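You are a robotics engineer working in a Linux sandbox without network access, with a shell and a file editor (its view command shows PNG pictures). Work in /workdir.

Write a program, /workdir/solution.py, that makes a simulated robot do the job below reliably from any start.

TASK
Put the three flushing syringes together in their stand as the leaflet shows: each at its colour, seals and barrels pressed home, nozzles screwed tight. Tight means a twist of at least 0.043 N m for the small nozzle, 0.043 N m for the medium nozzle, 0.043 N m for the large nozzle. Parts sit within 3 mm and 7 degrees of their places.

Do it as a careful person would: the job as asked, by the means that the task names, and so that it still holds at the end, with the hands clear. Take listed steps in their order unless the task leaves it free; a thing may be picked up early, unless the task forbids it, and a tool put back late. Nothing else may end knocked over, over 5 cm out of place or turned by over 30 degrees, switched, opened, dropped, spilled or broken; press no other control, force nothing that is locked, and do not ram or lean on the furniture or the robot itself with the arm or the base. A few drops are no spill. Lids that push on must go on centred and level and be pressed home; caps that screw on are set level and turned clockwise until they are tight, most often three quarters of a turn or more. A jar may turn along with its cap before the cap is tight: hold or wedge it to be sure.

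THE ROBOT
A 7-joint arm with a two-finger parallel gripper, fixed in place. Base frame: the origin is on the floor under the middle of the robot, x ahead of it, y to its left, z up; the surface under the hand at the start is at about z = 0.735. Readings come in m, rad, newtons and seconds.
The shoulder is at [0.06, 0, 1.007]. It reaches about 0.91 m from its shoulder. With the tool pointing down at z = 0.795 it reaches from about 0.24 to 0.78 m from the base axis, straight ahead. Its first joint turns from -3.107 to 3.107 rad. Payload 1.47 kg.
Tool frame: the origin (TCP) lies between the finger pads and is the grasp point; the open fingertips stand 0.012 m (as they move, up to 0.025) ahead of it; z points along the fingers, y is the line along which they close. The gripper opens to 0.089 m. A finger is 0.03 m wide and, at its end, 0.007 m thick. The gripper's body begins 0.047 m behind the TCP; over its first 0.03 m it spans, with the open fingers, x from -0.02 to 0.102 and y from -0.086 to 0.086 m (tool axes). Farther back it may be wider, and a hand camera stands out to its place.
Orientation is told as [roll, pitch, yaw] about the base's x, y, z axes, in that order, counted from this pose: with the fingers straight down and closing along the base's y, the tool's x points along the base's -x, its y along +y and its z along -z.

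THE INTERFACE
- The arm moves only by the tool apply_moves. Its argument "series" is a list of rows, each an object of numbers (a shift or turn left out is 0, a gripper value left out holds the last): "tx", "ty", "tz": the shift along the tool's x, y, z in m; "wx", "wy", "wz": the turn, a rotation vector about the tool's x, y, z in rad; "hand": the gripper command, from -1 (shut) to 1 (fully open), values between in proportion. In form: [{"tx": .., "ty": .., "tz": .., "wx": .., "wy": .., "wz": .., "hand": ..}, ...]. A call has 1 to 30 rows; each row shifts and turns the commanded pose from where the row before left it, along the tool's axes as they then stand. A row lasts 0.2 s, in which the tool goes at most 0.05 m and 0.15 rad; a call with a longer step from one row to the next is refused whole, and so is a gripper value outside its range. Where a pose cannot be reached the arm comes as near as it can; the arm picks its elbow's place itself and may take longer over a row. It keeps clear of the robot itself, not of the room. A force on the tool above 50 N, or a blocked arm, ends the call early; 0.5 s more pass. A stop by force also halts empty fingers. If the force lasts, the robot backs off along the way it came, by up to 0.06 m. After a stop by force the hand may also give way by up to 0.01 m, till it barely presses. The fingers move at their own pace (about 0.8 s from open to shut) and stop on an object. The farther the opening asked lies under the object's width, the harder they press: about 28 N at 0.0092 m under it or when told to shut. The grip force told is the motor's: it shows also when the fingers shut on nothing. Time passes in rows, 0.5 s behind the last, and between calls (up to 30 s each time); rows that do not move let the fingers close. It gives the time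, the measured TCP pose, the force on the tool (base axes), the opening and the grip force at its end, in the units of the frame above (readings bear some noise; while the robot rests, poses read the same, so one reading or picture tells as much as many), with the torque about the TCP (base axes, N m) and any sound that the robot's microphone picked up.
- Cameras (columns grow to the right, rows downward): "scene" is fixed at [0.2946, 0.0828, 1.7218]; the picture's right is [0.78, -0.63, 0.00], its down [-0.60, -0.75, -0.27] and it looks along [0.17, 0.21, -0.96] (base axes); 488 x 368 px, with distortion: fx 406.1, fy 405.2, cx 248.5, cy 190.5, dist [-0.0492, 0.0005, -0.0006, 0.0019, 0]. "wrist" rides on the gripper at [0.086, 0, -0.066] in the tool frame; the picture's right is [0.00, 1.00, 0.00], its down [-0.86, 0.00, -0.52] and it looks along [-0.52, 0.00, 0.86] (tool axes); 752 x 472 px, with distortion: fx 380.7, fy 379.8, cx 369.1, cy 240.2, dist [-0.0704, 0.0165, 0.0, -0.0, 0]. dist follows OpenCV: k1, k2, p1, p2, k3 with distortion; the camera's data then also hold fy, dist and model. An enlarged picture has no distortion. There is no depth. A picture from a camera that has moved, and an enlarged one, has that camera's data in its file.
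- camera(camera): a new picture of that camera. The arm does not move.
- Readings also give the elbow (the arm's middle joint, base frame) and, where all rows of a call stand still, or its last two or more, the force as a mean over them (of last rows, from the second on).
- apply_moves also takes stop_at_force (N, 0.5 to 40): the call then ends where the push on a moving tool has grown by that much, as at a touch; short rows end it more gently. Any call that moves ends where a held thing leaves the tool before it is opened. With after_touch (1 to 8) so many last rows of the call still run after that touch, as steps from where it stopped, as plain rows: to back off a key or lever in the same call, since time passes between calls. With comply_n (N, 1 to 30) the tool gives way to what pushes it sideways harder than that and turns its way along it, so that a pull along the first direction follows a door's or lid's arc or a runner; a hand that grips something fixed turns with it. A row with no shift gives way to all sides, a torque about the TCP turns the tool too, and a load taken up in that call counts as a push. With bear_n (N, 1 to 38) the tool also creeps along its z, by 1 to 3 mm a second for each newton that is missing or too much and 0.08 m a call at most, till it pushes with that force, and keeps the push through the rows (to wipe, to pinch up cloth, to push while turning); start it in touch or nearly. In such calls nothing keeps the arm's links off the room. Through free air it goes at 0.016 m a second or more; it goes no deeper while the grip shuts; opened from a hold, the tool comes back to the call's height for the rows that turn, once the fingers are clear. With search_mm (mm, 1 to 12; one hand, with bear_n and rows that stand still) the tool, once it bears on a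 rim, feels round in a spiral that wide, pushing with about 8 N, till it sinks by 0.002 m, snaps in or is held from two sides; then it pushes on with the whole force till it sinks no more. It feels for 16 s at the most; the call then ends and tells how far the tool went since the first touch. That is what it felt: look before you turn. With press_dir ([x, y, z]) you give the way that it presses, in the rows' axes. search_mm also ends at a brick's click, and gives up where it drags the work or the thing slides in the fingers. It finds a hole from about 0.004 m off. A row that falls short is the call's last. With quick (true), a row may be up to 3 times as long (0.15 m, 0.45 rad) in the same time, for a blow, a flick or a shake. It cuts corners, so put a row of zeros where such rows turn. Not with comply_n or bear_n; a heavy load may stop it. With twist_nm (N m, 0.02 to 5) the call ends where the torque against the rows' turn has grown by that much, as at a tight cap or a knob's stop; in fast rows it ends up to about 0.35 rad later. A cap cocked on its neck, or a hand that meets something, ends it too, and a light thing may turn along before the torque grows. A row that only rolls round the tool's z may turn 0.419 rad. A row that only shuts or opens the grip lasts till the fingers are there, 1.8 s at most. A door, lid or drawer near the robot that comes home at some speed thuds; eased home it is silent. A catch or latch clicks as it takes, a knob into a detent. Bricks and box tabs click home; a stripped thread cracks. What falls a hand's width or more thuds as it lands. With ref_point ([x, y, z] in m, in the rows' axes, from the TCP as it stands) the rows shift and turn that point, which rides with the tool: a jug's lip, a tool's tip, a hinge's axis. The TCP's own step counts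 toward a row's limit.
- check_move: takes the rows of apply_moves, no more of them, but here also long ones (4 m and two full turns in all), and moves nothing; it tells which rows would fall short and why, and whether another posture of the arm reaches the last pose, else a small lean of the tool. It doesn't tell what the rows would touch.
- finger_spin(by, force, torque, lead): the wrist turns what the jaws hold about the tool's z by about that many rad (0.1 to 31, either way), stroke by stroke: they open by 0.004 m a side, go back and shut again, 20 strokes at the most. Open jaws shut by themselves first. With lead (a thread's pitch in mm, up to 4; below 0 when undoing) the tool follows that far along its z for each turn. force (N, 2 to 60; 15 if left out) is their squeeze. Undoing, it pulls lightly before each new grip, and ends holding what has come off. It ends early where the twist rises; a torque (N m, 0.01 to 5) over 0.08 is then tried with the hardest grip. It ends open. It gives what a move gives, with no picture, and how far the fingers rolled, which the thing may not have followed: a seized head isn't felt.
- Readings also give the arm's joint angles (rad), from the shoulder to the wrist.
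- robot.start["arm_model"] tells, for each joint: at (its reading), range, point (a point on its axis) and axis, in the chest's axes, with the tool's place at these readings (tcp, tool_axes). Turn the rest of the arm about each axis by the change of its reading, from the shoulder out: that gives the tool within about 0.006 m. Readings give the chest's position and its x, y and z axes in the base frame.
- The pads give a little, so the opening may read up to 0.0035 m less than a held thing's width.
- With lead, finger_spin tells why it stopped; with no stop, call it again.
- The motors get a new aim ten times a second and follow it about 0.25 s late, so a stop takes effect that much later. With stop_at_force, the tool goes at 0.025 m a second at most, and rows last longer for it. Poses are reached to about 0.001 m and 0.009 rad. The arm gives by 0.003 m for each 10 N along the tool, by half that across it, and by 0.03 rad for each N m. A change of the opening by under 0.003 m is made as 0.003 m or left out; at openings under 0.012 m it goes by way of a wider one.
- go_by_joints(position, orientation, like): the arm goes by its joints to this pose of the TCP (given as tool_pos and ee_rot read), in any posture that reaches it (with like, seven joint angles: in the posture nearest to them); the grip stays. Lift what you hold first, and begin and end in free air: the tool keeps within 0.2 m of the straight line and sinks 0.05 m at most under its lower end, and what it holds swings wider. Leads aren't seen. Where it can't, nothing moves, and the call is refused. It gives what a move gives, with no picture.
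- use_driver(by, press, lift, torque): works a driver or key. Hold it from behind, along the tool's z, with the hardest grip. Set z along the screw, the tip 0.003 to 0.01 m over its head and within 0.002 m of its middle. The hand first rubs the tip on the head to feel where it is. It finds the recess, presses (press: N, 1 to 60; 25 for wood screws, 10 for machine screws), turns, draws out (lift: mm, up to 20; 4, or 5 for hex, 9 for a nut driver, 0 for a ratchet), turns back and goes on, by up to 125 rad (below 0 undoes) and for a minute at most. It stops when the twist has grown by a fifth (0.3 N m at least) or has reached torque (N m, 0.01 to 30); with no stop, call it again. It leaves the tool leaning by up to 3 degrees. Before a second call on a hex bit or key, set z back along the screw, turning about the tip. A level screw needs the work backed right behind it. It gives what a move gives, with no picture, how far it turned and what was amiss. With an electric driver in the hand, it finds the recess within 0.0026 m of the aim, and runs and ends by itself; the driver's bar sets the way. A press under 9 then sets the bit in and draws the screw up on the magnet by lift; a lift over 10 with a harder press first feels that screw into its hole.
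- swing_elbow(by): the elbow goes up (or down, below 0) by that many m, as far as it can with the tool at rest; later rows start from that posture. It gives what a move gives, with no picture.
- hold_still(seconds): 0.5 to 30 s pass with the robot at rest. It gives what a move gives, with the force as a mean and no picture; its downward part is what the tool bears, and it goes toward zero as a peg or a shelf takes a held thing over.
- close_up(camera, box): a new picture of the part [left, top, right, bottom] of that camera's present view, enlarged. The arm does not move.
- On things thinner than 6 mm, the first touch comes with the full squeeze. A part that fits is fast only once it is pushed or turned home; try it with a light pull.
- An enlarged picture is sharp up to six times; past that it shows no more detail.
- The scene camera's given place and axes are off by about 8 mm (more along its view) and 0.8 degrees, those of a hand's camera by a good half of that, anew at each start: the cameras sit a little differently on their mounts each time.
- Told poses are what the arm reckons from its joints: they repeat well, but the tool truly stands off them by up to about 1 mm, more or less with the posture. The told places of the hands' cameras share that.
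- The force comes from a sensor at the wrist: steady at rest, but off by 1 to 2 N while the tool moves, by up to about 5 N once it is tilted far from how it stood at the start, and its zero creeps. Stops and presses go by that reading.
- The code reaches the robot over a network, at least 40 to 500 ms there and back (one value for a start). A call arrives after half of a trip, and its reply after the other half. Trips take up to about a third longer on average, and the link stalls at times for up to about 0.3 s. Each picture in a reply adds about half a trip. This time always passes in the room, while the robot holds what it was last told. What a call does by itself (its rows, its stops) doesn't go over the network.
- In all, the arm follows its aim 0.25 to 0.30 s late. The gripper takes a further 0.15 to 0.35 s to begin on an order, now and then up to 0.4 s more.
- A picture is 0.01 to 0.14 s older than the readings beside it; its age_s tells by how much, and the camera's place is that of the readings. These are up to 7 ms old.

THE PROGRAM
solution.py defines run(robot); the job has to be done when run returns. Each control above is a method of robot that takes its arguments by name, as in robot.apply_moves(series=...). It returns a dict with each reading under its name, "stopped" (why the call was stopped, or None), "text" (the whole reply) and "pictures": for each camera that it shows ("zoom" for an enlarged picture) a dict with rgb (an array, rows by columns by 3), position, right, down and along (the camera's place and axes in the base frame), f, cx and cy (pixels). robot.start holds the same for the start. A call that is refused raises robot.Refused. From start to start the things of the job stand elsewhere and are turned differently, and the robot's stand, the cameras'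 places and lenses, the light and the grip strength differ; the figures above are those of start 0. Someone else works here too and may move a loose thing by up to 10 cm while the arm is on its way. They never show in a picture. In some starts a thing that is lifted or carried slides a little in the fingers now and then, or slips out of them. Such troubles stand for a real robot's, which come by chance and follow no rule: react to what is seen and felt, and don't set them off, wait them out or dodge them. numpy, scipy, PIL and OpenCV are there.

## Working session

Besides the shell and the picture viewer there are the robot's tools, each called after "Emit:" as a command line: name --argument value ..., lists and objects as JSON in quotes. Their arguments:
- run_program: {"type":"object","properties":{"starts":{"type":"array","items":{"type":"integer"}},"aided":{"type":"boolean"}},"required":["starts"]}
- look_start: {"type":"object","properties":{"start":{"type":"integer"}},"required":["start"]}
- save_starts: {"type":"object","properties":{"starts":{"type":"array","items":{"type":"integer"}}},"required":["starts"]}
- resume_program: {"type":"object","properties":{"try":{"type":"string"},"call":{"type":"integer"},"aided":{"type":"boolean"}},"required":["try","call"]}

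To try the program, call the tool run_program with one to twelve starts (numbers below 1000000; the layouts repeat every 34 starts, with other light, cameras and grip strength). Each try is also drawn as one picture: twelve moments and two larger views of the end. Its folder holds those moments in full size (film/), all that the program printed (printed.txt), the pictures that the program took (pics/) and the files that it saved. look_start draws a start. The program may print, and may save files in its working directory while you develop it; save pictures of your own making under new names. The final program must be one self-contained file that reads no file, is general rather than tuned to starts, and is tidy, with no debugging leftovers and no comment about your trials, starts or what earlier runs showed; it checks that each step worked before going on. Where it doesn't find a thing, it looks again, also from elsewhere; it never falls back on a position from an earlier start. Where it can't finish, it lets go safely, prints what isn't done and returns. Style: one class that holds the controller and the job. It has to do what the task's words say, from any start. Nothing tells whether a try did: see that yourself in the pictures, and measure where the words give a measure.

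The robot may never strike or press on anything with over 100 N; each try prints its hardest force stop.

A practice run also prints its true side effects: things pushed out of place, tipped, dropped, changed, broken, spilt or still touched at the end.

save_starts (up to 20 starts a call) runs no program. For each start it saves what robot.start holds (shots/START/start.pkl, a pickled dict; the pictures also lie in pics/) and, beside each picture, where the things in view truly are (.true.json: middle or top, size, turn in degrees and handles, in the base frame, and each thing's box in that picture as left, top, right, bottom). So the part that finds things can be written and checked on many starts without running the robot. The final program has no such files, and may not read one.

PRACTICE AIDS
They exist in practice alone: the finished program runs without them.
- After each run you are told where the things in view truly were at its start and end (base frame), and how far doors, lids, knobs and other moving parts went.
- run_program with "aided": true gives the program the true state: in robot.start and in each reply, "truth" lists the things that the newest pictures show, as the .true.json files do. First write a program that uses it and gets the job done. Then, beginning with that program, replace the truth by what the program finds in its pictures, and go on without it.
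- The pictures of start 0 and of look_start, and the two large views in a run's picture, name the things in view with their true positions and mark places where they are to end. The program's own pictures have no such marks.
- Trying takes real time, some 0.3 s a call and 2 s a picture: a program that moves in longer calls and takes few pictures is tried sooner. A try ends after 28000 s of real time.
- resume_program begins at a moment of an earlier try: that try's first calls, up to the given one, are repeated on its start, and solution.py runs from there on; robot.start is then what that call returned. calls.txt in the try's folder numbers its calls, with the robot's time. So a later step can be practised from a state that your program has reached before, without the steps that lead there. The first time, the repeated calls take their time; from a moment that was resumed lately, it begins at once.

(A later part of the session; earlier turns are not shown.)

```bash
cd /workdir && ls && ls dev runs && wc -l dev/*.py && sed -n 1,420p dev/core.py
```

```text
dev
pics
runs
shots
solution.py
start0
dev:
base.py
cal.py
core.py
core_v0.py
e1.py
e2.py
e3.py
e4.py
e5.py
e6.py
e7.py
e8.py
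e9.py
fing.py
fitprof.py
lay.py
mont.py
off.py
prof.py
t_cal.py
t_fl.py
trace.py
vis.py
xlib.py

runs:
002_start0
003_start0
004_start0
005_start0
005_start1
006_start0
007_start0
008_start0
009_start0
010_start0
011_start0
012_start0
013_start0
014_start0
015_start0
016_start0
017_start0
    66 dev/base.py
    68 dev/cal.py
   972 dev/core.py
   473 dev/core_v0.py
    31 dev/e1.py
    25 dev/e2.py
    19 dev/e3.py
    20 dev/e4.py
    70 dev/e5.py
    29 dev/e6.py
     5 dev/e7.py
    11 dev/e8.py
     8 dev/e9.py
    22 dev/fing.py
    69 dev/fitprof.py
     8 dev/lay.py
    13 dev/mont.py
    12 dev/off.py
    20 dev/prof.py
    16 dev/t_cal.py
    15 dev/t_fl.py
    76 dev/trace.py
    23 dev/vis.py
    48 dev/xlib.py
  2119 total
"""Puts three flushing syringes together in their stand, guided by the hand camera and the wrist's force sensor."""
from collections import namedtuple

import cv2
import numpy as np
from scipy.ndimage import map_coordinates
from scipy.optimize import least_squares
from scipy.spatial.transform import Rotation

MM = 0.001
UP = np.array([0.0, 0.0, 1.0])
LEVEL = np.zeros(3)

# The robot.
SHOULDER = np.array([0.06, 0.0, 1.007])
ARM_LENGTH, WRIST_OFFSET, HAND_LENGTH = 0.642, 0.076, 0.2468
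FINGERS_DOWN = np.diag([-1.0, 1.0, -1.0])
CAMERA_PLACE = np.array([0.0865, 0.0, -0.067])
CAMERA_AXES = Rotation.from_euler('xyz', [-0.5433, 0.0, np.pi / 2]).as_matrix()
FULL_OPENING = 0.089
# The tool's yaw, counted from the direction away from the shoulder, within which the last joint turns freely.
USUAL_YAW, LAST_YAW = -0.5, -5.7

# The bench and the stand.
BENCH = 0.735
TRAY = BENCH + 3.8 * MM
STAND_TOP = BENCH + 20 * MM
SOCKET_FLOOR = BENCH + 8 * MM
STAND_HALF = np.array([130, 40]) * MM
SOCKET_PITCH, SOCKET_Y = 85 * MM, 8 * MM
BAR_HALF, BAR_Y = np.array([19.9, 3.4]) * MM, -18 * MM

SIZES = ('small', 'medium', 'large')
KINDS = ('plunger', 'seal', 'barrel', 'nozzle')
COLOURS = {'small': 'green', 'medium': 'blue', 'large': 'orange'}
HUES = {'green': 140.0, 'blue': 219.0, 'orange': 22.0}

THREAD_PITCH = 2 * MM
TIGHT = 0.06

# profile and body list (height, radius) pairs: what shows in colour, and all of it. width and grip: the part's
# width between the pads and the TCP's height over its base. mouth, seat, home: its base's height over the socket's
# floor where it meets what takes it, where it comes to rest on that, and where it is fast.
Part = namedtuple('Part', 'name kind size colour profile body height width grip mouth seat home')
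Pose = namedtuple('Pose', 'base axis')
View = namedtuple('View', 'rgb place axes focal centre dist tool tool_axes gap cache')


def make_parts():
    parts = {}
    for size, bore, length, peg, neck in zip(SIZES, (19.6, 24, 29), (100.3, 111.3, 124.6), (3, 4, 5), (3.5, 4.3, 5.2)):
        r, rod, top, cup = bore / 2, 0.31 * bore, length - 3, neck + 4.6
        shapes = {
            'plunger': ([(0, r + 2.2), (0.8, r + 3), (13.2, r + 3), (14, r + 2.2), (14, rod), (length - 9, rod),
                         (length - 9, r - 2), (length - 6, r - 2), (length - 6, peg), (length - 1, peg),
                         (length, peg - 1)], [], (bore - 4, length - 8, 12, 0, 0)),
            'seal': ([(0, r - 0.35), (11.1, r - 0.35), (12.9, r - 2.05)], [],
                     (bore - 0.6, 27.5, length, length - 4.7, length - 6)),
            'barrel': ([(0, r + 7), (3, r + 7)],
                       [(3, r + 2.2), (top - 11, r + 2.2), (top - 9, r + 0.2), (top - 9, neck), (top - 1, neck),
                        (top, neck - 1)], (bore + 4.4, top - 14, length + 7, 24.5, 23.3)),
            'nozzle': ([(0, cup - 0.2), (1, cup + 0.1), (12, cup + 0.1), (14, cup - 0.7), (14, 3.5), (38, 1.5)], [],
                       (2 * cup, 28.5, top + 23.3, top + 19.3, top + 14.7))}
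        for kind, (profile, rest, measures) in shapes.items():
            body = np.array(profile + rest) * MM
            parts[kind, size] = Part(f'{size} {kind}', kind, size, 'black' if kind == 'seal' else COLOURS[size],
                                     np.array(profile) * MM, body, body[-1, 0], *(np.array(measures) * MM))
    return parts


PARTS = make_parts()


def unit(v):
    return v / np.linalg.norm(v, axis=-1, keepdims=True)


def heading(angle):
    return np.array([np.cos(angle), np.sin(angle), 0.0])


def at_height(point, z):
    return np.array([point[0], point[1], z])


def apart(a, b):
    """The level distance between two points."""
    return float(np.hypot(a[0] - b[0], a[1] - b[1]))


def turn(rotation_vector):
    return Rotation.from_rotvec(rotation_vector).as_matrix()


def swing(a, b):
    """The shortest turn from one direction to another, as a rotation vector."""
    normal = np.cross(a, b)
    return normal * np.arctan2(np.linalg.norm(normal), a @ b) / (np.linalg.norm(normal) + 1e-12)


def wrap(angle):
    return (angle + np.pi) % (2 * np.pi) - np.pi


def shifts(*vectors):
    return [(*vector, 0, 0, 0) for vector in vectors]


def turns(*vectors):
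    return [(0, 0, 0, *vector) for vector in vectors]


SIDEWAYS = shifts((3 * MM, 0, 0), (0, 3 * MM, 0))


class Setback(Exception):
    """A step did not work."""


class SyringeJob:
    def __init__(self, robot):
        self.robot = robot
        self.reading = robot.start
        self.mount = np.zeros(6)
        self.bias = np.zeros(3)
        self.stand = None
        self.sightings = {part.name: [] for part in PARTS.values()}
        self.placed = {size: [] for size in SIZES}
        self.held = self.hold = None
        self.clicks = 0
        self.yaw = self.azimuth(robot.start['tool_pos']) - np.pi - robot.start['joint angles'][6]
        self.resync()

    # ------------------------------------------------------------------ moving

    @staticmethod
    def azimuth(point):
        return np.arctan2(point[1] - SHOULDER[1], point[0] - SHOULDER[0])

    @staticmethod
    def orientation(yaw, lean):
        return turn(lean) @ turn(UP * yaw) @ FINGERS_DOWN

    @staticmethod
    def hand_value(opening):
        return float(np.clip(2 * opening / FULL_OPENING - 1, -1, 1))

    @staticmethod
    def fingertip(opening):
        """How far the fingertips stand ahead of the TCP."""
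        return 0.0255 - 0.0135 * ((opening - 0.015) / 0.074) ** 2

    @property
    def tool(self):
        return np.array(self.reading['tool_pos']) + self.bias

    @property
    def gap(self):
        return self.reading['finger_gap']

    @property
    def load(self):
        return self.reading.get('mean force', self.reading['ft_force'])[2]

    def resync(self):
        """Takes the measured pose as the commanded one, as the robot does after a stop."""
        self.aim = self.tool
        attitude = Rotation.from_euler('xyz', self.reading['ee_rot'])
        _, _, z, w = attitude.as_quat()
        self.yaw += wrap(2 * np.arctan2(z, w) - self.yaw)
        self.lean = (attitude * Rotation.from_rotvec(-UP * self.yaw)).as_rotvec()

    def send(self, rows, **options):
        """Runs rows and tells whether they ran to their end."""
        self.reading = self.robot.apply_moves(series=rows, **options)
        self.clicks += any(word in str(self.reading.get('heard')) for word in ('snap', 'click'))
        if self.reading['stopped']:
            self.resync()
        if self.held and self.gap < self.held.width - 7 * MM:
            name, self.held = self.held.name, None
            raise Setback(f'the {name} slipped out of the fingers')
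        return not self.reading['stopped']

    def rows_to(self, place, yaw, lean, step, swivel):
        """Rows that lead on a straight line from the commanded pose to the given one."""
        angle = abs(yaw - self.yaw) + np.linalg.norm(lean - self.lean)
        count = max(1, int(np.ceil(max(np.linalg.norm(place - self.aim) / step, angle / swivel))))
        rows, axes = [], self.orientation(self.yaw, self.lean)
        for share in np.arange(1, count + 1) / count:
            following = self.orientation(self.yaw + share * (yaw - self.yaw), self.lean + share * (lean - self.lean))
            values = [*(axes.T @ (place - self.aim) / count), *Rotation.from_matrix(axes.T @ following).as_rotvec()]
            rows.append(dict(zip(('tx', 'ty', 'tz', 'wx', 'wy', 'wz'), np.round(values, 8).tolist())))
            axes = following
        return rows

    def move(self, place, yaw=None, lean=None, opening=None, step=0.04, swivel=0.14, **options):
        """Moves the tool straight to a pose and tells whether it got there without a stop."""
        place = np.array(place, float)
        yaw = self.yaw if yaw is None else yaw
        lean = self.lean if lean is None else np.array(lean, float)
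        rows = self.rows_to(place, yaw, lean, step, swivel)
        if opening is not None:
            rows[0]['hand'] = self.hand_value(opening)
        start = self.aim, self.yaw, self.lean
        for first in range(0, len(rows), 30):
            share = min(first + 30, len(rows)) / len(rows)
            self.aim, self.yaw, self.lean = (a + share * (b - a) for a, b in zip(start, (place, yaw, lean)))
            if not self.send(rows[first:first + 30], **options):
                return False
        return True

    def set_opening(self, opening):
        self.send([{'hand': self.hand_value(opening)}])

    def in_reach(self, place, yaw, lean):
        along = self.orientation(yaw, lean)[:, 2]
        wrist = place - HAND_LENGTH * along - SHOULDER
        return np.hypot(wrist @ along, np.linalg.norm(np.cross(wrist, along)) - WRIST_OFFSET) < ARM_LENGTH

    def go(self, place, yaw=None, lean=None, opening=None):
        """Moves through free air, with the fingers leaning outward as far as the reach asks for."""
        yaw = self.yaw if yaw is None else yaw
        lean = self.lean if lean is None else lean
        for extra in np.arange(0, 0.9, 0.01):
            leaning = lean - extra * heading(self.azimuth(place) + np.pi / 2)
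            if self.in_reach(place, yaw, leaning):
                break
        else:
            raise Setback('a place is out of reach')
        if not self.move(place, yaw, leaning, opening):
            raise Setback(f'the arm was stopped: {self.reading["stopped"]}')
        if np.linalg.norm(self.tool - self.aim) > 5 * MM:
            self.resync()

    def safe_height(self):
        """The height at which the fingers, and what they hold, pass over everything on the bench."""
        top = max(self.obstacles()[:, 2].max(), TRAY + PARTS['plunger', 'large'].height)
        return top + 0.02 + (max(np.linalg.norm(self.hold.base), 0.03) if self.held else 0.03)

    def rise(self):
        height = self.safe_height()
        if self.aim[2] < height - MM:
            self.go(at_height(self.aim, height))

    def travel(self, place, yaw, lean=LEVEL, opening=None):
        """Goes up, over and down to a pose."""
        self.rise()
        height = max(self.safe_height(), place[2])
        self.go(at_height(place, height), yaw, lean, opening)
        if height > place[2] + MM:
            self.go(place, yaw, lean)

    def steer(self, point, offset):
        """Brings a point that rides with the tool over a given point, by the hand camera's exact pose."""
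        for _ in range(4):
            view = self.look()
            miss = at_height(point - view.tool - view.tool_axes @ offset, 0)
            if np.linalg.norm(miss) < 0.45 * MM:
                break
            self.move(self.aim + miss)

    def feel_down(self, distance, step=2 * MM):
        """Goes down until something is touched, by the distance at most; tells whether there was a touch."""
        return not self.move(self.aim - UP * distance, step=step, stop_at_force=3.5)

    def push(self, force, zero, until_click=False):
        """Pushes straight down from a touch, steering against the arm's sideways give; tells the force reached."""
        start, clicks = self.tool, self.clicks
        for _ in range(16):
            missing = force - (self.load - zero)
            if missing < 1.5 or start[2] - self.tool[2] > 6 * MM or until_click and self.clicks > clicks:
                break
            if not self.move(self.aim - UP * np.clip(missing / 2, 1, 4) * MM - 0.8 * at_height(self.tool - start, 0)):
                break
        return self.load - zero

    # ------------------------------------------------------------------ room for the hand

    @staticmethod
    def surface(part, pose):
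        """Points spread over a part."""
        across = unit(np.cross(pose.axis, [0.3, 0.5, 0.2]))
        ring = np.array([turn(pose.axis * angle) @ across for angle in np.arange(8) * np.pi / 4])
        heights = np.r_[np.arange(0, part.height, 8 * MM), part.height]
        radii = np.interp(heights, *part.body.T)
        return np.vstack([pose.base + z * pose.axis + r * ring for z, r in zip(heights, radii)])

    def home_pose(self, part):
        return Pose(self.socket(part.size) + UP * part.home, UP)

    def obstacles(self, but=None):
        """Points on all that stands about, but for a given part and its syringe."""
        points = [np.array([[0, 0, BENCH]])]
        for part in PARTS.values():
            if part is not but:
                points += [self.surface(part, pose) for _, pose in self.sightings[part.name]]
        if self.stand is not None:
            grid = np.stack(np.meshgrid(np.linspace(-1, 1, 27), np.linspace(-1, 1, 9)), axis=-1).reshape(-1, 2)
            points.append(self.on_stand(self.stand, grid * STAND_HALF))
            for size, parts in self.placed.items():
                if not (but is self.held and but and but.size == size):
                    points += [self.surface(part, self.home_pose(part)) for part in parts]
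        return np.vstack(points)

    def clearance(self, points, place, axes, opening):
        """The least distance between the points and the hand on its way down to a pose."""
        tip, half = self.fingertip(opening), opening / 2
        boxes = (((-0.015, -half - 0.009, -0.047), (0.015, half + 0.009, tip)),
                 ((-0.016, -half - 0.022, -0.047), (0.016, half + 0.022, tip - 0.017)),
                 ((-0.022, -0.086, -0.077), (0.104, 0.086, -0.047)), ((-0.05, -0.086, -0.3), (0.12, 0.086, -0.077)))
        local = (np.vstack([points - UP * rise for rise in (0, 0.015, 0.04)]) - place) @ axes
        return min(np.linalg.norm(local - np.clip(local, low, high), axis=1).min() for low, high in boxes)

    def tool_pose(self, hold, pose, yaw):
        """The tool's place and lean that give a pose to a part which lies in the hand as 'hold'."""
        lean = swing(self.orientation(yaw, LEVEL) @ hold.axis, pose.axis)
        return pose.base - self.orientation(yaw, lean) @ hold.base, lean

    def choose_yaw(self, part, hold, pose, lift, obstacles):
        """The cost and yaw of the best way to have a part at a pose, and at 'lift' over it, in the hand."""
        azimuth, best = self.azimuth(pose.base), (np.inf, None)
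        near = obstacles[np.linalg.norm(obstacles - pose.base, axis=1) < 0.3]
        for offset in np.linspace(USUAL_YAW, LAST_YAW, 27):
            yaw = azimuth + offset
            place, lean = self.tool_pose(hold, pose, yaw)
            if self.in_reach(place + UP * lift, yaw, lean):
                room = self.clearance(near, place, self.orientation(yaw, lean), part.width + 0.02) if len(near) else 1
                cost = 1 - np.cos(offset) - 0.05 * offset + 3 * max(0, 1 - room / (8 * MM)) + 20 * (room < MM)
                best = min(best, (cost, yaw))
        return best

    def plan_grasp(self, part, pose):
        """How a standing part is to lie in the hand, and the yaw for taking it."""
        here, there, plans = self.obstacles(part), self.obstacles(), []
        for pitch in np.radians([0, 3, 6, 9, 12, 15, 18, 22, 26, 30]):
            axis = np.array([-np.sin(pitch), 0, -np.cos(pitch)])
            height = part.grip - 0.017 + (0.015 * np.sin(pitch) if part.height < 0.05 else 0)
            hold = Pose(0.017 * UP - height * axis, axis)
            cost, yaw = self.choose_yaw(part, hold, pose, 0.015, here)
            at_mouth = Pose(self.socket(part.size) + UP * part.mouth, UP)
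            plans.append((cost + self.choose_yaw(part, hold, at_mouth, 0.02, there[:0])[0] + 6 * pitch, pitch, hold, yaw))
        cost, _, hold, yaw = min(plans)
        if not np.isfinite(cost):
            raise Setback(f'the {part.name} is out of reach')
        return hold, yaw

    # ------------------------------------------------------------------ pictures

    def make_view(self, picture, on_hand=True):
        u, _, v = np.linalg.svd(np.array([picture['right'], picture['down'], picture['along']]).T)
        axes, place = u @ v, np.array(picture['position'])
        tool_axes = axes @ CAMERA_AXES.T
        view = View(picture['rgb'], place, axes, np.array([picture['f'], picture.get('fy', picture['f'])]),
                    np.array([picture['cx'], picture['cy']]), np.array(picture.get('dist', np.zeros(5))),
                    place - tool_axes @ CAMERA_PLACE, tool_axes, self.gap if on_hand else None, {})
        return self.remount(view, self.mount) if on_hand else view

    @staticmethod
    def remount(view, mount):
        """The view as taken by a hand camera that is shifted and turned on its mount by the given amounts."""
        axes = view.tool_axes @ CAMERA_AXES
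        return view._replace(place=view.tool + view.tool_axes @ CAMERA_PLACE + axes @ mount[:3],
                             axes=axes @ turn(mount[3:]))

    def look(self):
        return self.make_view(self.robot.camera(camera='wrist')['pictures']['wrist'])

    def look_closely(self, view, points, margin):
        """An enlarged picture of the given points, which the given view shows from where the tool now stands."""
        pixels = self.project(view, np.array(points))
        pad = margin * self.scale(view, np.mean(points, axis=0))
        size = np.array(view.rgb.shape[1::-1])
        low = np.clip(pixels.min(axis=0) - pad, 0, size - 40)
        high = np.clip(pixels.max(axis=0) + pad, low + 40, size)
        box = [int(value) for value in (*low, *high)]
        return self.make_view(self.robot.close_up(camera='wrist', box=box)['pictures']['zoom'])

    def look_at(self, view, part, pose):
        """An enlarged picture of what shows of a part in colour."""
        ends = [pose.base, pose.base + part.profile[-1, 0] * pose.axis]
        return self.look_closely(view, ends, part.profile[:, 1].max() + 0.012)

    @staticmethod
    def project(view, points):
        local = (points - view.place) @ view.axes
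        depth = np.maximum(local[..., 2], 0.01)
        x, y = np.clip(local[..., 0] / depth, -3, 3), np.clip(local[..., 1] / depth, -3, 3)
        r2 = x * x + y * y
        k1, k2, p1, p2 = view.dist[:4]
        gain = 1 + k1 * r2 + k2 * r2 * r2
        return view.centre + view.focal * np.stack([x * gain + 2 * p1 * x * y + p2 * (r2 + 2 * x * x),
                                                    y * gain + 2 * p2 * x * y + p1 * (r2 + 2 * y * y)], axis=-1)

    @staticmethod
    def on_level(view, pixels, z):
        """The points at height z that show at the given pixels."""
        flat = (np.reshape(pixels, (-1, 1, 2)) - view.centre) / view.focal
        flat = cv2.undistortPoints(flat, np.eye(3), view.dist)[:, 0]
        rays = np.c_[flat, np.ones(len(flat))] @ view.axes.T
        return view.place + rays * ((z - view.place[2]) / np.minimum(rays[:, 2:], -0.05))

    @staticmethod
    def scale(view, point):
        """Pixels per metre at a point."""
        return view.focal[0] / max((point - view.place) @ view.axes[:, 2], 0.01)

    @staticmethod
    def tone(view, colour):
        """A picture that is high where things have the colour; its steps mark their edges."""
        if ('tone', colour) not in view.cache:
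            rgb = cv2.GaussianBlur(view.rgb.astype(np.float32), (0, 0), 0.8)
            light = rgb.mean(axis=2)
            if colour in HUES:
                tint = np.cos(np.radians(HUES[colour] - np.array([0, 120, 240]))).astype(np.float32)
                tone = 8 * (rgb @ tint) / np.sqrt(light + 10)
            elif colour == 'white':
                tone = rgb.min(axis=2)
            else:
                tone = -16 * np.sqrt(rgb.max(axis=2) + 5)
            view.cache['tone', colour] = tone
```

```bash
cd /workdir && sed -n 420,1000p dev/core.py
```

```text
            view.cache['tone', colour] = tone
        return view.cache['tone', colour]

    @staticmethod
    def colour_mask(view, colour):
        if ('mask', colour) not in view.cache:
            rgb = cv2.GaussianBlur(view.rgb.astype(np.float32) / 255, (0, 0), 0.8)
            hue, saturation, value = cv2.split(cv2.cvtColor(rgb, cv2.COLOR_RGB2HSV))
            if colour in HUES:
                mask = (abs((hue - HUES[colour] + 180) % 360 - 180) < 20) & (saturation > 0.4) & (value > 0.1)
            else:
                mask = (value < 0.55 * np.percentile(value, 60)) & (saturation < 0.45)
            view.cache['mask', colour] = mask.astype(np.uint8)
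        return view.cache['mask', colour]

    def hidden(self, view):
        """The mask of what a view does not show well: its border and the fingers."""
        if 'hidden' not in view.cache:
            mask = np.ones(view.rgb.shape[:2], np.uint8)
            mask[4:-4, 4:-4] = 0
            if view.gap is not None:
                tip = self.fingertip(view.gap) + MM
                for side in (-1, 1):
                    for thickness, front in ((0.009, tip), (0.014, tip - 0.017), (0.022, tip - 0.039)):
                        corners = np.array([(x, side * (view.gap / 2 + y), z) for x in (-0.0165, 0.0165)
                                            for y in (-0.5 * MM, thickness) for z in (front, -0.045)])
                        self.fill_hull(mask, self.project(view, view.tool + corners @ view.tool_axes.T))
            view.cache['hidden'] = mask
        return view.cache['hidden']

    @staticmethod
    def fill_hull(mask, pixels):
        cv2.fillConvexPoly(mask, cv2.convexHull(np.round(pixels * 16).astype(np.int32)), 1, cv2.LINE_8, 4)

    @staticmethod
    def sample(mask, pixels):
        rows = np.clip(np.round(pixels[..., 1]).astype(int), 0, mask.shape[0] - 1)
        columns = np.clip(np.round(pixels[..., 0]).astype(int), 0, mask.shape[1] - 1)
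        return mask[rows, columns] > 0

    @staticmethod
    def find_edges(tone, pixels, normals, reach):
        """Along each normal, the place within reach where the tone drops most, and whether that is a clear edge."""
        steps = np.arange(-np.ceil(reach) - 1, np.ceil(reach) + 1.1, 0.5)
        line = pixels[:, None] + steps[:, None] * normals[:, None]
        values = map_coordinates(tone, [line[..., 1], line[..., 0]], order=1, mode='nearest')
        drop = values[:, :-2] - values[:, 2:]
        best = drop[:, 1:-1].argmax(axis=1) + 1
        before, peak, after = (drop[np.arange(len(best)), best + k] for k in (-1, 0, 1))
        offset = steps[best + 1] + 0.25 * np.clip((before - after) / (before + after - 2 * peak - 1e-9), -1, 1)
        return pixels + offset[:, None] * normals, (peak > 3) & (peak >= before) & (peak >= after)

    def normals(self, view, points, tangents, outward):
        """Picture normals of a contour through the points, turned to the side that 'outward' points to."""
        pixels = self.project(view, points)
        along = unit(self.project(view, points + 1e-5 * tangents) - pixels + 1e-12)
        normals = along[:, ::-1] * [1, -1]
        side = np.sign(((self.project(view, points + 1e-5 * outward) - pixels) * normals).sum(axis=1))
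        return pixels, normals * side[:, None]

    def blobs(self, view, colour, least=12):
        """The pixels of each patch of a colour."""
        mask = self.colour_mask(view, colour) & (1 - self.hidden(view))
        count, labels, stats, _ = cv2.connectedComponentsWithStats(mask)
        for label in range(1, count):
            left, top, width, height, area = stats[label]
            if area >= least:
                yield np.argwhere(labels[top:top + height, left:left + width] == label)[:, ::-1] + [left, top]

    # ------------------------------------------------------------------ turned shapes

    def silhouette(self, view, profile, pose):
        """The mask of a turned shape, and points of its outline (from its base) with their pixels and normals."""
        to_camera = view.place - pose.base
        height = to_camera @ pose.axis
        front = unit(to_camera - height * pose.axis + 1e-9)
        side, distance = np.cross(pose.axis, front), to_camera @ front

        def spokes(angles):
            return np.outer(np.cos(angles), front) + np.outer(np.sin(angles), side)

        ring = spokes(np.linspace(0, 2 * np.pi, 48, endpoint=False))
        points = [z * pose.axis + r * ring for z, r in profile]
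        tangents, outward = [np.cross(pose.axis, ring)] * len(profile), [ring] * len(profile)
        mask = np.zeros(view.rgb.shape[:2], np.uint8)
        for i, ((z0, r0), (z1, r1)) in enumerate(zip(profile, profile[1:])):
            if z1 > z0:
                self.fill_hull(mask, self.project(view, pose.base + np.vstack(points[i:i + 2])))
                cosine = (r0 + (r1 - r0) / (z1 - z0) * (height - z0)) / distance
                shares = np.arange(z0 + 0.75 * MM, z1 - 0.5 * MM, 1.5 * MM)[:, None] - z0
                for spoke in spokes(np.arccos(cosine) * np.array([-1, 1])) if abs(cosine) < 1 else ():
                    slope = pose.axis + (r1 - r0) / (z1 - z0) * spoke
                    points.append(z0 * pose.axis + r0 * spoke + shares * slope)
                    tangents.append(np.tile(slope, (len(shares), 1)))
                    outward.append(np.tile(spoke, (len(shares), 1)))
        points = np.vstack(points)
        pixels, normals = self.normals(view, pose.base + points, np.vstack(tangents), np.vstack(outward))
        on_rim = ~self.sample(mask, pixels + 1.6 * normals)
        return mask, points[on_rim], pixels[on_rim], normals[on_rim]

    def fit_shape(self, views, profile, colour, pose, freedom, reaches, pivot=0.0, cover=0):
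        """Moves a turned shape until its outline lies on the edges that the views show.

        freedom: rows of (shift, turn about the point at height 'pivot'), each as large as it is likely to be.
        Returns the pose and the share of the visible outline that lies on an edge.
        """
        freedom = np.array(freedom, float)
        start, amounts = pose, np.zeros(len(freedom))

        def posed(values):
            change = values @ freedom
            rotation = turn(change[3:])
            axis = rotation @ start.axis
            return Pose(start.base + change[:3] + pivot * (start.axis - axis), axis), rotation

        for reach in reaches:
            pose, rotation = posed(amounts)
            found, total = [], 0
            for view in views:
                hidden, scale = self.hidden(view) | cover, self.scale(view, pose.base + pivot * pose.axis)
                _, points, pixels, normals = self.silhouette(view, profile, pose)
                shown = ~self.sample(hidden, pixels) & ~self.sample(hidden, pixels + 2 * normals)
                edges, clear = self.find_edges(self.tone(view, colour), pixels, normals, max(reach * scale, 1.5))
                slack, used = 0.4 + 0.05 * MM * scale, shown & clear
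                found.append((view, points[used] @ rotation, edges[used], normals[used] / slack,
                              np.full(used.sum(), max(1, 0.2 * reach * scale / slack))))
                total += shown.sum()
            widths = np.concatenate([entry[4] for entry in found])
            if len(widths) < 12:
                return pose, 0.0

            def misses(values):
                moved, turned = posed(values)
                return np.concatenate([((self.project(view, moved.base + points @ turned.T) - edges) * normals).sum(1)
                                       for view, points, edges, normals, _ in found])

            def costs(values):
                miss = misses(values) / widths
                return np.r_[np.sign(miss) * np.sqrt(np.log1p(miss * miss)) * widths * 0.5, values]

            amounts = least_squares(costs, amounts, max_nfev=15).x
        return posed(amounts)[0], float((abs(misses(amounts)) < 2).sum() / total)

    # ------------------------------------------------------------------ the stand

    @staticmethod
    def on_stand(stand, flat):
        """Points of the stand's top, given along and across it, in the base frame."""
        flat = np.asarray(flat)
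        return (at_height(stand, STAND_TOP) + flat[..., :1] * heading(stand[2])
                + flat[..., 1:] * heading(stand[2] + np.pi / 2))

    def socket(self, size):
        return at_height(self.on_stand(self.stand, [(SIZES.index(size) - 1) * SOCKET_PITCH, SOCKET_Y]), SOCKET_FLOOR)

    @staticmethod
    def stand_contours():
        """Points on the edges of the stand's white top, each with the direction away from the white."""
        def rectangle(middle, half, spacing):
            for axis in (0, 1):
                span = half[1 - axis] - spacing / 2
                for sign in (-1, 1):
                    for along in np.linspace(-span, span, int(2 * span / spacing) + 1):
                        normal = sign * np.eye(2)[axis]
                        yield middle + normal * half + along * np.eye(2)[1 - axis], normal

        contour = list(rectangle(np.zeros(2), STAND_HALF, 10 * MM))
        for i, size in enumerate(SIZES):
            x, radius = (i - 1) * SOCKET_PITCH, PARTS['plunger', size].profile[1, 1] + 0.5 * MM
            contour += [(point, -normal) for point, normal in rectangle(np.array([x, BAR_Y]), BAR_HALF, 2.5 * MM)]
            for angle in np.linspace(0, 2 * np.pi, 32, endpoint=False):
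                contour.append(([x, SOCKET_Y] + radius * heading(angle)[:2], -heading(angle)[:2]))
        return np.array([point for point, _ in contour]), np.array([normal for _, normal in contour])

    def cover(self, view, stand=None):
        """The mask of what the held part, and with a stand's pose given the parts in the stand, hide in a view."""
        mask = np.zeros(view.rgb.shape[:2], np.uint8)
        if self.held:
            mask |= self.silhouette(view, self.held.body, self.held_pose(view))[0]
        for i, size in enumerate(SIZES if stand is not None else ()):
            floor = at_height(self.on_stand(stand, [(i - 1) * SOCKET_PITCH, SOCKET_Y]), SOCKET_FLOOR)
            for part in self.placed[size]:
                mask |= self.silhouette(view, part.body, Pose(floor + UP * part.home, UP))[0]
        return cv2.dilate(mask, np.ones((7, 7), np.uint8))

    def stand_edges(self, view, stand, reach):
        """The stand's contour points that show on an edge, those edges, their normals, and how many are in view."""
        flat, away = self.stand_contours()
        points = self.on_stand(stand, flat)
        outward = self.on_stand(stand, flat + away) - points
        pixels, normals = self.normals(view, points, np.cross(UP, outward), outward)
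        shown = ~self.sample(self.hidden(view) | self.cover(view, stand), pixels)
        edges, clear = self.find_edges(self.tone(view, 'white'), pixels, normals,
                                       max(reach * self.scale(view, points.mean(axis=0)), 1.5))
        return flat[shown & clear], edges[shown & clear], normals[shown & clear], shown.sum()

    def fit_stand(self, view, stand, reaches=(3 * MM, 1.5 * MM, MM), free_camera=False):
        """Refines the stand's place and turn in one view; also gives the share of its contour that lies on edges."""
        values, eye = np.array([*stand, 0.0]), view
        for reach in reaches:
            flat, edges, normals, shown = self.stand_edges(eye, values[:3], reach)
            if len(flat) < 20:
                return values[:3], 0.0

            def misses(trial):
                seen = view._replace(place=view.place + UP * trial[3] * free_camera)
                return ((self.project(seen, self.on_stand(trial, flat)) - edges) * normals).sum(axis=1)

            values = least_squares(misses, values, loss='cauchy', f_scale=0.5 + 300 * reach, max_nfev=15,
                                   x_scale=[MM, MM, 0.01, MM]).x
            eye = view._replace(place=view.place + UP * values[3] * free_camera)
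        return values[:3], float((abs(misses(values)) < 1.0).sum() / max(shown, 120 if free_camera else 50))

    def find_stand(self, view, free_camera=False):
        """The stand's place and turn, found from any of its coloured bars, or None."""
        best, best_share = None, 0.5
        for i, size in enumerate(SIZES):
            for pixels in self.blobs(view, COLOURS[size], 25):
                points = self.on_level(view, pixels, STAND_TOP)[:, :2]
                spread, directions = np.linalg.eigh(np.cov(points.T))
                width, length = np.sqrt(12 * np.maximum(spread, 0))
                if not (32 * MM < length < 48 * MM and 4 * MM < width < 11 * MM):
                    continue
                for angle in np.arctan2(*directions[::-1, 1]) + np.array([0, np.pi]):
                    offset = self.on_stand([0, 0, angle], [(i - 1) * SOCKET_PITCH, BAR_Y])[:2]
                    stand, share = self.fit_stand(view, [*(points.mean(axis=0) - offset), angle],
                                                  (5 * MM, 4 * MM, 2 * MM, MM), free_camera)
                    if share > best_share:
                        best, best_share = stand, share
        return best

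    def fit_mount(self, views, stands):
        """The camera mount and the stand pose that explain all views; also each view's share of matching edges."""
        found = []
        for view, stand in zip(views, stands):
            eye = view
            for reach in (6 * MM, 3 * MM, 1.5 * MM, MM):
                flat, edges, normals, _ = self.stand_edges(eye, stand, reach)

                def misses(mount):
                    seen = self.project(self.remount(view, self.mount + mount), self.on_stand(stand, flat))
                    return np.r_[((seen - edges) * normals).sum(axis=1), mount / 0.01]

                change = least_squares(misses, np.zeros(6), loss='soft_l1', f_scale=0.5, x_scale=MM).x
                eye = self.remount(view, self.mount + change)
            found.append((flat, edges, normals))

        def all_misses(values):
            return [((self.project(self.remount(view, values[:6]), self.on_stand(values[6:], flat)) - edges)
                     * normals).sum(axis=1) for view, (flat, edges, normals) in zip(views, found)]

        values = np.r_[self.mount, np.mean([stand[:2] for stand in stands], axis=0), stands[-1][2]]
        for loss in ('soft_l1', 'cauchy'):
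            values = least_squares(lambda trial: np.concatenate(all_misses(trial) + [trial[:6] / 0.01]), values,
                                   loss=loss, f_scale=0.7, x_scale=MM).x
        return values[:6], values[6:], [np.mean(abs(miss) < 1.2) for miss in all_misses(values)]

    def lookouts(self, near):
        """Goes from one place with a wide view of the bench to the next, the nearest first, and gives the views."""
        places = [at_height(SHOULDER + radius * heading(angle), 1.03)
                  for radius in (0.36, 0.54) for angle in np.arange(-0.45, 2.0, 0.4)]
        for place in sorted(places, key=lambda place: apart(place + 0.1 * heading(self.azimuth(place)), near)):
            self.travel(place, self.azimuth(place) + USUAL_YAW, opening=None if self.held else FULL_OPENING)
            yield self.look()

    def search_stand(self, near):
        for view in self.lookouts(near):
            stand = self.find_stand(view, free_camera=True)
            if stand is not None:
                return stand
        raise Setback('the stand is nowhere to be seen')

    def calibrate(self):
        """Finds the stand, and from several views of it how the hand camera really sits on its mount."""
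        stand = self.find_stand(self.make_view(self.robot.start['pictures']['wrist']), free_camera=True)
        if stand is None:
            stand = self.find_stand(self.make_view(self.robot.start['pictures']['scene'], False), free_camera=True)
        for _ in range(4):
            stand = self.search_stand(self.tool) if stand is None else stand
            views, stands, biases = [], [], []
            for offset, z, side in ((-0.6, 0.97, 0.05), (-2.2, 0.97, -0.05), (-3.7, 0.96, 0), (-2, 0.92, 0.04),
                                    (-0.6, 0.915, -0.03)):
                yaw = self.azimuth(stand) + offset
                self.travel(at_height(stand, z) - 0.02 * heading(yaw) + side * heading(yaw + np.pi / 2), yaw)
                view = self.look()
                found = self.find_stand(view, free_camera=True)
                biases.append(view.tool - self.reading['tool_pos'])
                if found is not None:
                    views.append(view)
                    stands.append(found)
            if len(views) >= 4:
                mount, stand, shares = self.fit_mount(views, stands)
                if min(shares) > 0.7:
                    self.aim = self.aim + np.mean(biases, axis=0) - self.bias
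                    self.mount, self.stand, self.bias = mount, stand, np.mean(biases, axis=0)
                    return
            stand = stands[-1] if stands else None
        raise Setback('the views of the stand do not agree')

    # ------------------------------------------------------------------ finding parts

    def loose_parts(self):
        return [part for part in PARTS.values()
                if part is not self.held and not any(part is other for other in self.placed[part.size])]

    def likeness(self, view, part, pose):
        """How well a part in a pose explains a patch of its colour: 1 at best."""
        shape, _, pixels, normals = self.silhouette(view, part.profile, pose)
        colour, hidden, scale = self.colour_mask(view, part.colour), self.hidden(view), self.scale(view, pose.base)
        shown = ~self.sample(hidden, pixels)
        inside = shape & (1 - hidden)
        if part.kind == 'barrel':
            inside &= 1 - self.silhouette(view, part.body[2:], pose)[0]
        if shown.mean() < 0.6 or not inside.any():
            return 0.0
        spill = self.sample(colour, (pixels + (1.5 + 1.5 * MM * scale) * normals)[shown]).mean()
        return float((colour & inside).sum() / inside.sum() - spill)

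    def match(self, view, part, pixels):
        """The score and pose of a standing part laid over a patch of its colour."""
        heights, radii = part.profile.T
        middle = np.average((heights[1:] + heights[:-1]) / 2, weights=np.diff(heights) * radii[1:] ** 1.5)
        centre = pixels.mean(axis=0)
        pose = Pose(at_height(self.on_level(view, centre, TRAY + middle)[0], TRAY), UP)
        if apart(pose.base, SHOULDER) > 0.88:
            return 0.0, pose
        for _ in range(2):
            shape = self.silhouette(view, part.profile, pose)[0] & (1 - self.hidden(view))
            if part.kind == 'barrel':
                shape &= 1 - self.silhouette(view, part.body[2:], pose)[0]
            moments = cv2.moments(shape)
            if not 0.4 * moments['m00'] < len(pixels) < 2.2 * moments['m00']:
                return 0.0, pose
            seen, drawn = self.on_level(view, [centre, np.array([moments['m10'], moments['m01']]) / moments['m00']],
                                        TRAY + middle)
            pose = Pose(pose.base + seen - drawn, UP)
        pose, share = self.fit_shape([view], part.profile, part.colour, pose, 3 * np.array(SIDEWAYS),
                                     (5 * MM, 2.5 * MM, 1.2 * MM))
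        return 0.6 * self.likeness(view, part, pose) + 0.4 * share, pose

    def spot(self, view):
        """Notes the loose parts that a view shows, and gives their poses by name."""
        seen = {}
        for colour in (*HUES, 'black'):
            parts = [part for part in self.loose_parts() if part.colour == colour]
            for pixels in self.blobs(view, colour, 25) if parts else ():
                score, pose, part = max((self.match(view, part, pixels) + (part,) for part in parts),
                                        key=lambda entry: entry[0])
                if score > max(0.6, seen.get(part.name, (0,))[0]):
                    seen[part.name] = score, pose
        for name, (score, pose) in seen.items():
            others = [entry for entry in self.sightings[name] if apart(entry[1].base, pose.base) > 0.015]
            self.sightings[name] = sorted(others + [(score, pose)], key=lambda entry: -entry[0])
        return {name: pose for name, (_, pose) in seen.items()}

    def survey(self):
        """Looks over the bench beside the stand until all parts have been seen."""
        azimuth = self.azimuth(self.stand)
        for offset in (-0.5, 0.0, 0.5):
            place = at_height(SHOULDER + 0.48 * heading(azimuth + offset + 0.1), 1.0)
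            self.travel(place, self.azimuth(place) + USUAL_YAW, opening=FULL_OPENING)
            self.spot(self.look())

    def locate(self, part):
        """Finds a part and measures it from close by; gives its pose and the hold and yaw for taking it."""
        near, lookouts = self.aim, None
        for _ in range(30):
            if not self.sightings[part.name]:
                lookouts = lookouts or self.lookouts(near)
                view = next(lookouts, None)
                if view is None:
                    break
                self.spot(view)
                continue
            pose = self.sightings[part.name][0][1]
            near = pose.base
            hold, yaw = self.plan_grasp(part, pose)
            place, lean = self.tool_pose(hold, pose, yaw)
            aside = at_height(place, self.safe_height() + 0.02) - 0.03 * heading(yaw) - 0.05 * heading(yaw + np.pi / 2)
            self.travel(aside, yaw, lean, part.width + 0.02)
            self.sightings[part.name].pop(0)
            first = self.look()
            seen = self.spot(first).get(part.name)
            if seen is not None and apart(seen.base, pose.base) > 0.012:
                continue
            views = [self.look_at(first, part, seen)] if seen else []
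            self.travel(at_height(place, pose.base[2] + part.height + 0.05), yaw, lean)
            second = self.look()
            seen = self.spot(second).get(part.name)
            if seen is None or apart(seen.base, pose.base) > 0.012:
                self.sightings[part.name] = [entry for entry in self.sightings[part.name]
                                             if apart(entry[1].base, pose.base) > 0.012]
                continue
            views.append(self.look_at(second, part, seen))
            fits = [self.fit_shape(views, part.profile, part.colour, Pose(at_height(seen.base, z), UP), SIDEWAYS,
                                   (3 * MM, 1.5 * MM, 0.7 * MM)) for z in (TRAY, BENCH)]
            pose, _ = max(fits, key=lambda fit: fit[1])
            return (pose, *self.plan_grasp(part, pose))
        raise Setback(f'the {part.name} is nowhere to be seen')

    # ------------------------------------------------------------------ taking and placing

    def held_pose(self, view):
        return Pose(view.tool + view.tool_axes @ self.hold.base, view.tool_axes @ self.hold.axis)

    @staticmethod
    def in_hand(view, pose):
        """A pose in the tool's axes, centred between the pads."""
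        return Pose((pose.base - view.tool) @ view.tool_axes * [1, 0, 1], unit(pose.axis @ view.tool_axes * [1, 0, 1]))

    def take(self, part):
        pose, hold, yaw = self.locate(part)
        place, lean = self.tool_pose(hold, pose, yaw)
        if abs(yaw - self.yaw) > 0.3:
            self.travel(at_height(place, pose.base[2] + part.height + 0.05), yaw, lean)
        self.go(at_height(place, pose.base[2] + part.height + 0.034), yaw, lean)
        if not self.move(place, yaw, lean, step=5 * MM, stop_at_force=4):
            raise Setback(f'the hand met something on its way to the {part.name}')
        view = self.look()
        miss = place - view.tool
        if np.linalg.norm(miss) > 0.7 * MM:
            self.move(self.aim + miss)
        self.set_opening(0)
        if abs(self.gap - part.width + MM) > 3 * MM:
            self.set_opening(part.width + 0.02)
            raise Setback(f'the fingers did not close on the {part.name}')
        self.held, self.hold = part, self.in_hand(self.look(), pose)
        self.sightings[part.name] = []
        self.move(self.aim + UP * 0.015)

    def check_hold(self, view):
        """Measures how the part lies in the hand now."""
        part, pose, axes = self.held, self.held_pose(view), view.tool_axes
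        close = self.look_at(view, part, pose)
        freedom = shifts(axes[:, 0] * 2 * MM, axes[:, 2] * 3 * MM) + turns(axes[:, 1] * 0.03)
        return self.fit_shape([close], part.profile, part.colour, pose, freedom, (3 * MM, 1.5 * MM, 0.7 * MM),
                              pivot=part.grip - 0.017)

    def find_target(self, view, part):
        """Where the axis of the socket or of the syringe in it stands; the stand's pose is measured anew."""
        stand, share = self.fit_stand(view, self.stand)
        if share < 0.5:
            self.stand = self.search_stand(self.stand)
            return None
        self.stand = stand
        target = self.socket(part.size)
        if part.kind != 'plunger':
            below = PARTS['barrel' if part.kind == 'nozzle' else 'plunger', part.size]
            pose, share = self.fit_shape([view], below.profile[2 if below.kind == 'plunger' else 0:], below.colour,
                                         self.home_pose(below), SIDEWAYS, (2 * MM, MM, 0.7 * MM), cover=self.cover(view))
            if share > 0.4 and apart(pose.base, target) < 1.5 * MM:
                target = at_height(pose.base, SOCKET_FLOOR)
        return target

    def seat(self, part):
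        """Carries the held part to its syringe and lowers it until it rests there."""
        for _ in range(5):
            floor = self.socket(part.size)
            _, yaw = self.choose_yaw(part, self.hold, Pose(floor + UP * part.seat, UP),
                                     part.mouth - part.seat + 0.02, self.obstacles(part))
            if yaw is None:
                raise Setback(f'the socket for the {part.name} is out of reach')
            place, lean = self.tool_pose(self.hold, Pose(floor + UP * (part.mouth + 0.02), UP), yaw)
            self.travel(place, yaw, lean)
            view = self.look()
            self.check_hold(view)
            target = self.find_target(view, part)
            if target is None:
                continue
            place, lean = self.tool_pose(self.hold, Pose(target + UP * (part.mouth + 3 * MM), UP), yaw)
            self.go(place, yaw, lean)
            self.steer(target, self.hold.base)
            touched = self.feel_down(min(0.014, part.mouth - part.seat + 9 * MM))
            if not touched:
                touched = self.feel_down(self.aim[2] - place[2] + part.mouth - part.seat + 9 * MM, step=4 * MM)
            depth = self.held_pose(self.look()).base[2] - SOCKET_FLOOR - part.seat
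            if touched and abs(depth) < 2 * MM:
                return
            self.move(place + UP * 0.01, yaw, lean)
        raise Setback(f'the {part.name} does not go into its place')

    def let_go(self):
        part, self.held = self.held, None
        self.move(self.aim + UP * 0.5 * MM)
        self.set_opening(part.width + 0.016)
        self.placed[part.size].append(part)

    def press_home(self, part):
        """Presses on the top of a seated part with the shut fingertips until it snaps in."""
        top = self.socket(part.size) + UP * (part.seat + part.height)
        tip = UP * self.fingertip(0)
        yaw = self.yaw
        self.go(top + tip + UP * 0.012, yaw, LEVEL)
        self.set_opening(0)
        self.go(top + tip + UP * 0.004, yaw, LEVEL)
        self.steer(top, tip)
        zero, clicks = self.load, self.clicks
        if not self.feel_down(0.012):
            raise Setback(f'the {part.name} is not where it was put')
        rest = self.aim
        self.push(46, zero, until_click=True)
        self.move(rest + UP * 0.003, step=0.01)
        if self.clicks == clicks:
            raise Setback(f'the {part.name} does not snap in')

    def screw_on(self, part):
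        """Turns a seated nozzle down stroke by stroke, pushing so that the socket's floor keeps the syringe still."""
        centre = self.socket(part.size) + UP * (part.home + 0.031)
        first = self.azimuth(centre) + USUAL_YAW
        turned, seated = 0.0, False
        for stroke in range(7):
            self.go(centre, self.yaw, LEVEL)
            self.move(self.aim, first, swivel=0.4)
            self.steer(centre, np.zeros(3))
            self.set_opening(0)
            zero, rest = self.load, self.aim
            self.push(4 if stroke == 0 else 14, zero)
            if seated:
                tight = not self.move(self.aim, first - 1.0, swivel=0.04, twist_nm=TIGHT)
            else:
                angle = 4.8
                tight = False
                seated = not self.move(self.aim - UP * THREAD_PITCH * angle / (2 * np.pi), first - angle, swivel=0.14,
                                       twist_nm=0.05)
            turned += first - self.yaw
            self.move(at_height(rest, self.tool[2]))
            self.set_opening(part.width + 0.014)
            if tight:
                return
        raise Setback(f'the {part.name} does not get tight')

    def mount_part(self, part):
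        clicks = self.clicks
        self.take(part)
        self.seat(part)
        self.let_go()
        if part.kind == 'nozzle':
            self.screw_on(part)
        elif part.kind != 'plunger' and self.clicks == clicks:
            self.press_home(part)
        self.rise()

    def run(self):
        self.calibrate()
        self.survey()
        for kind in KINDS:
            for size in SIZES:
                self.mount_part(PARTS[kind, size])
        self.go(at_height(SHOULDER + 0.35 * heading(self.azimuth(self.aim)), 1.08), opening=FULL_OPENING)


def run(robot):
    SyringeJob(robot).run()
```

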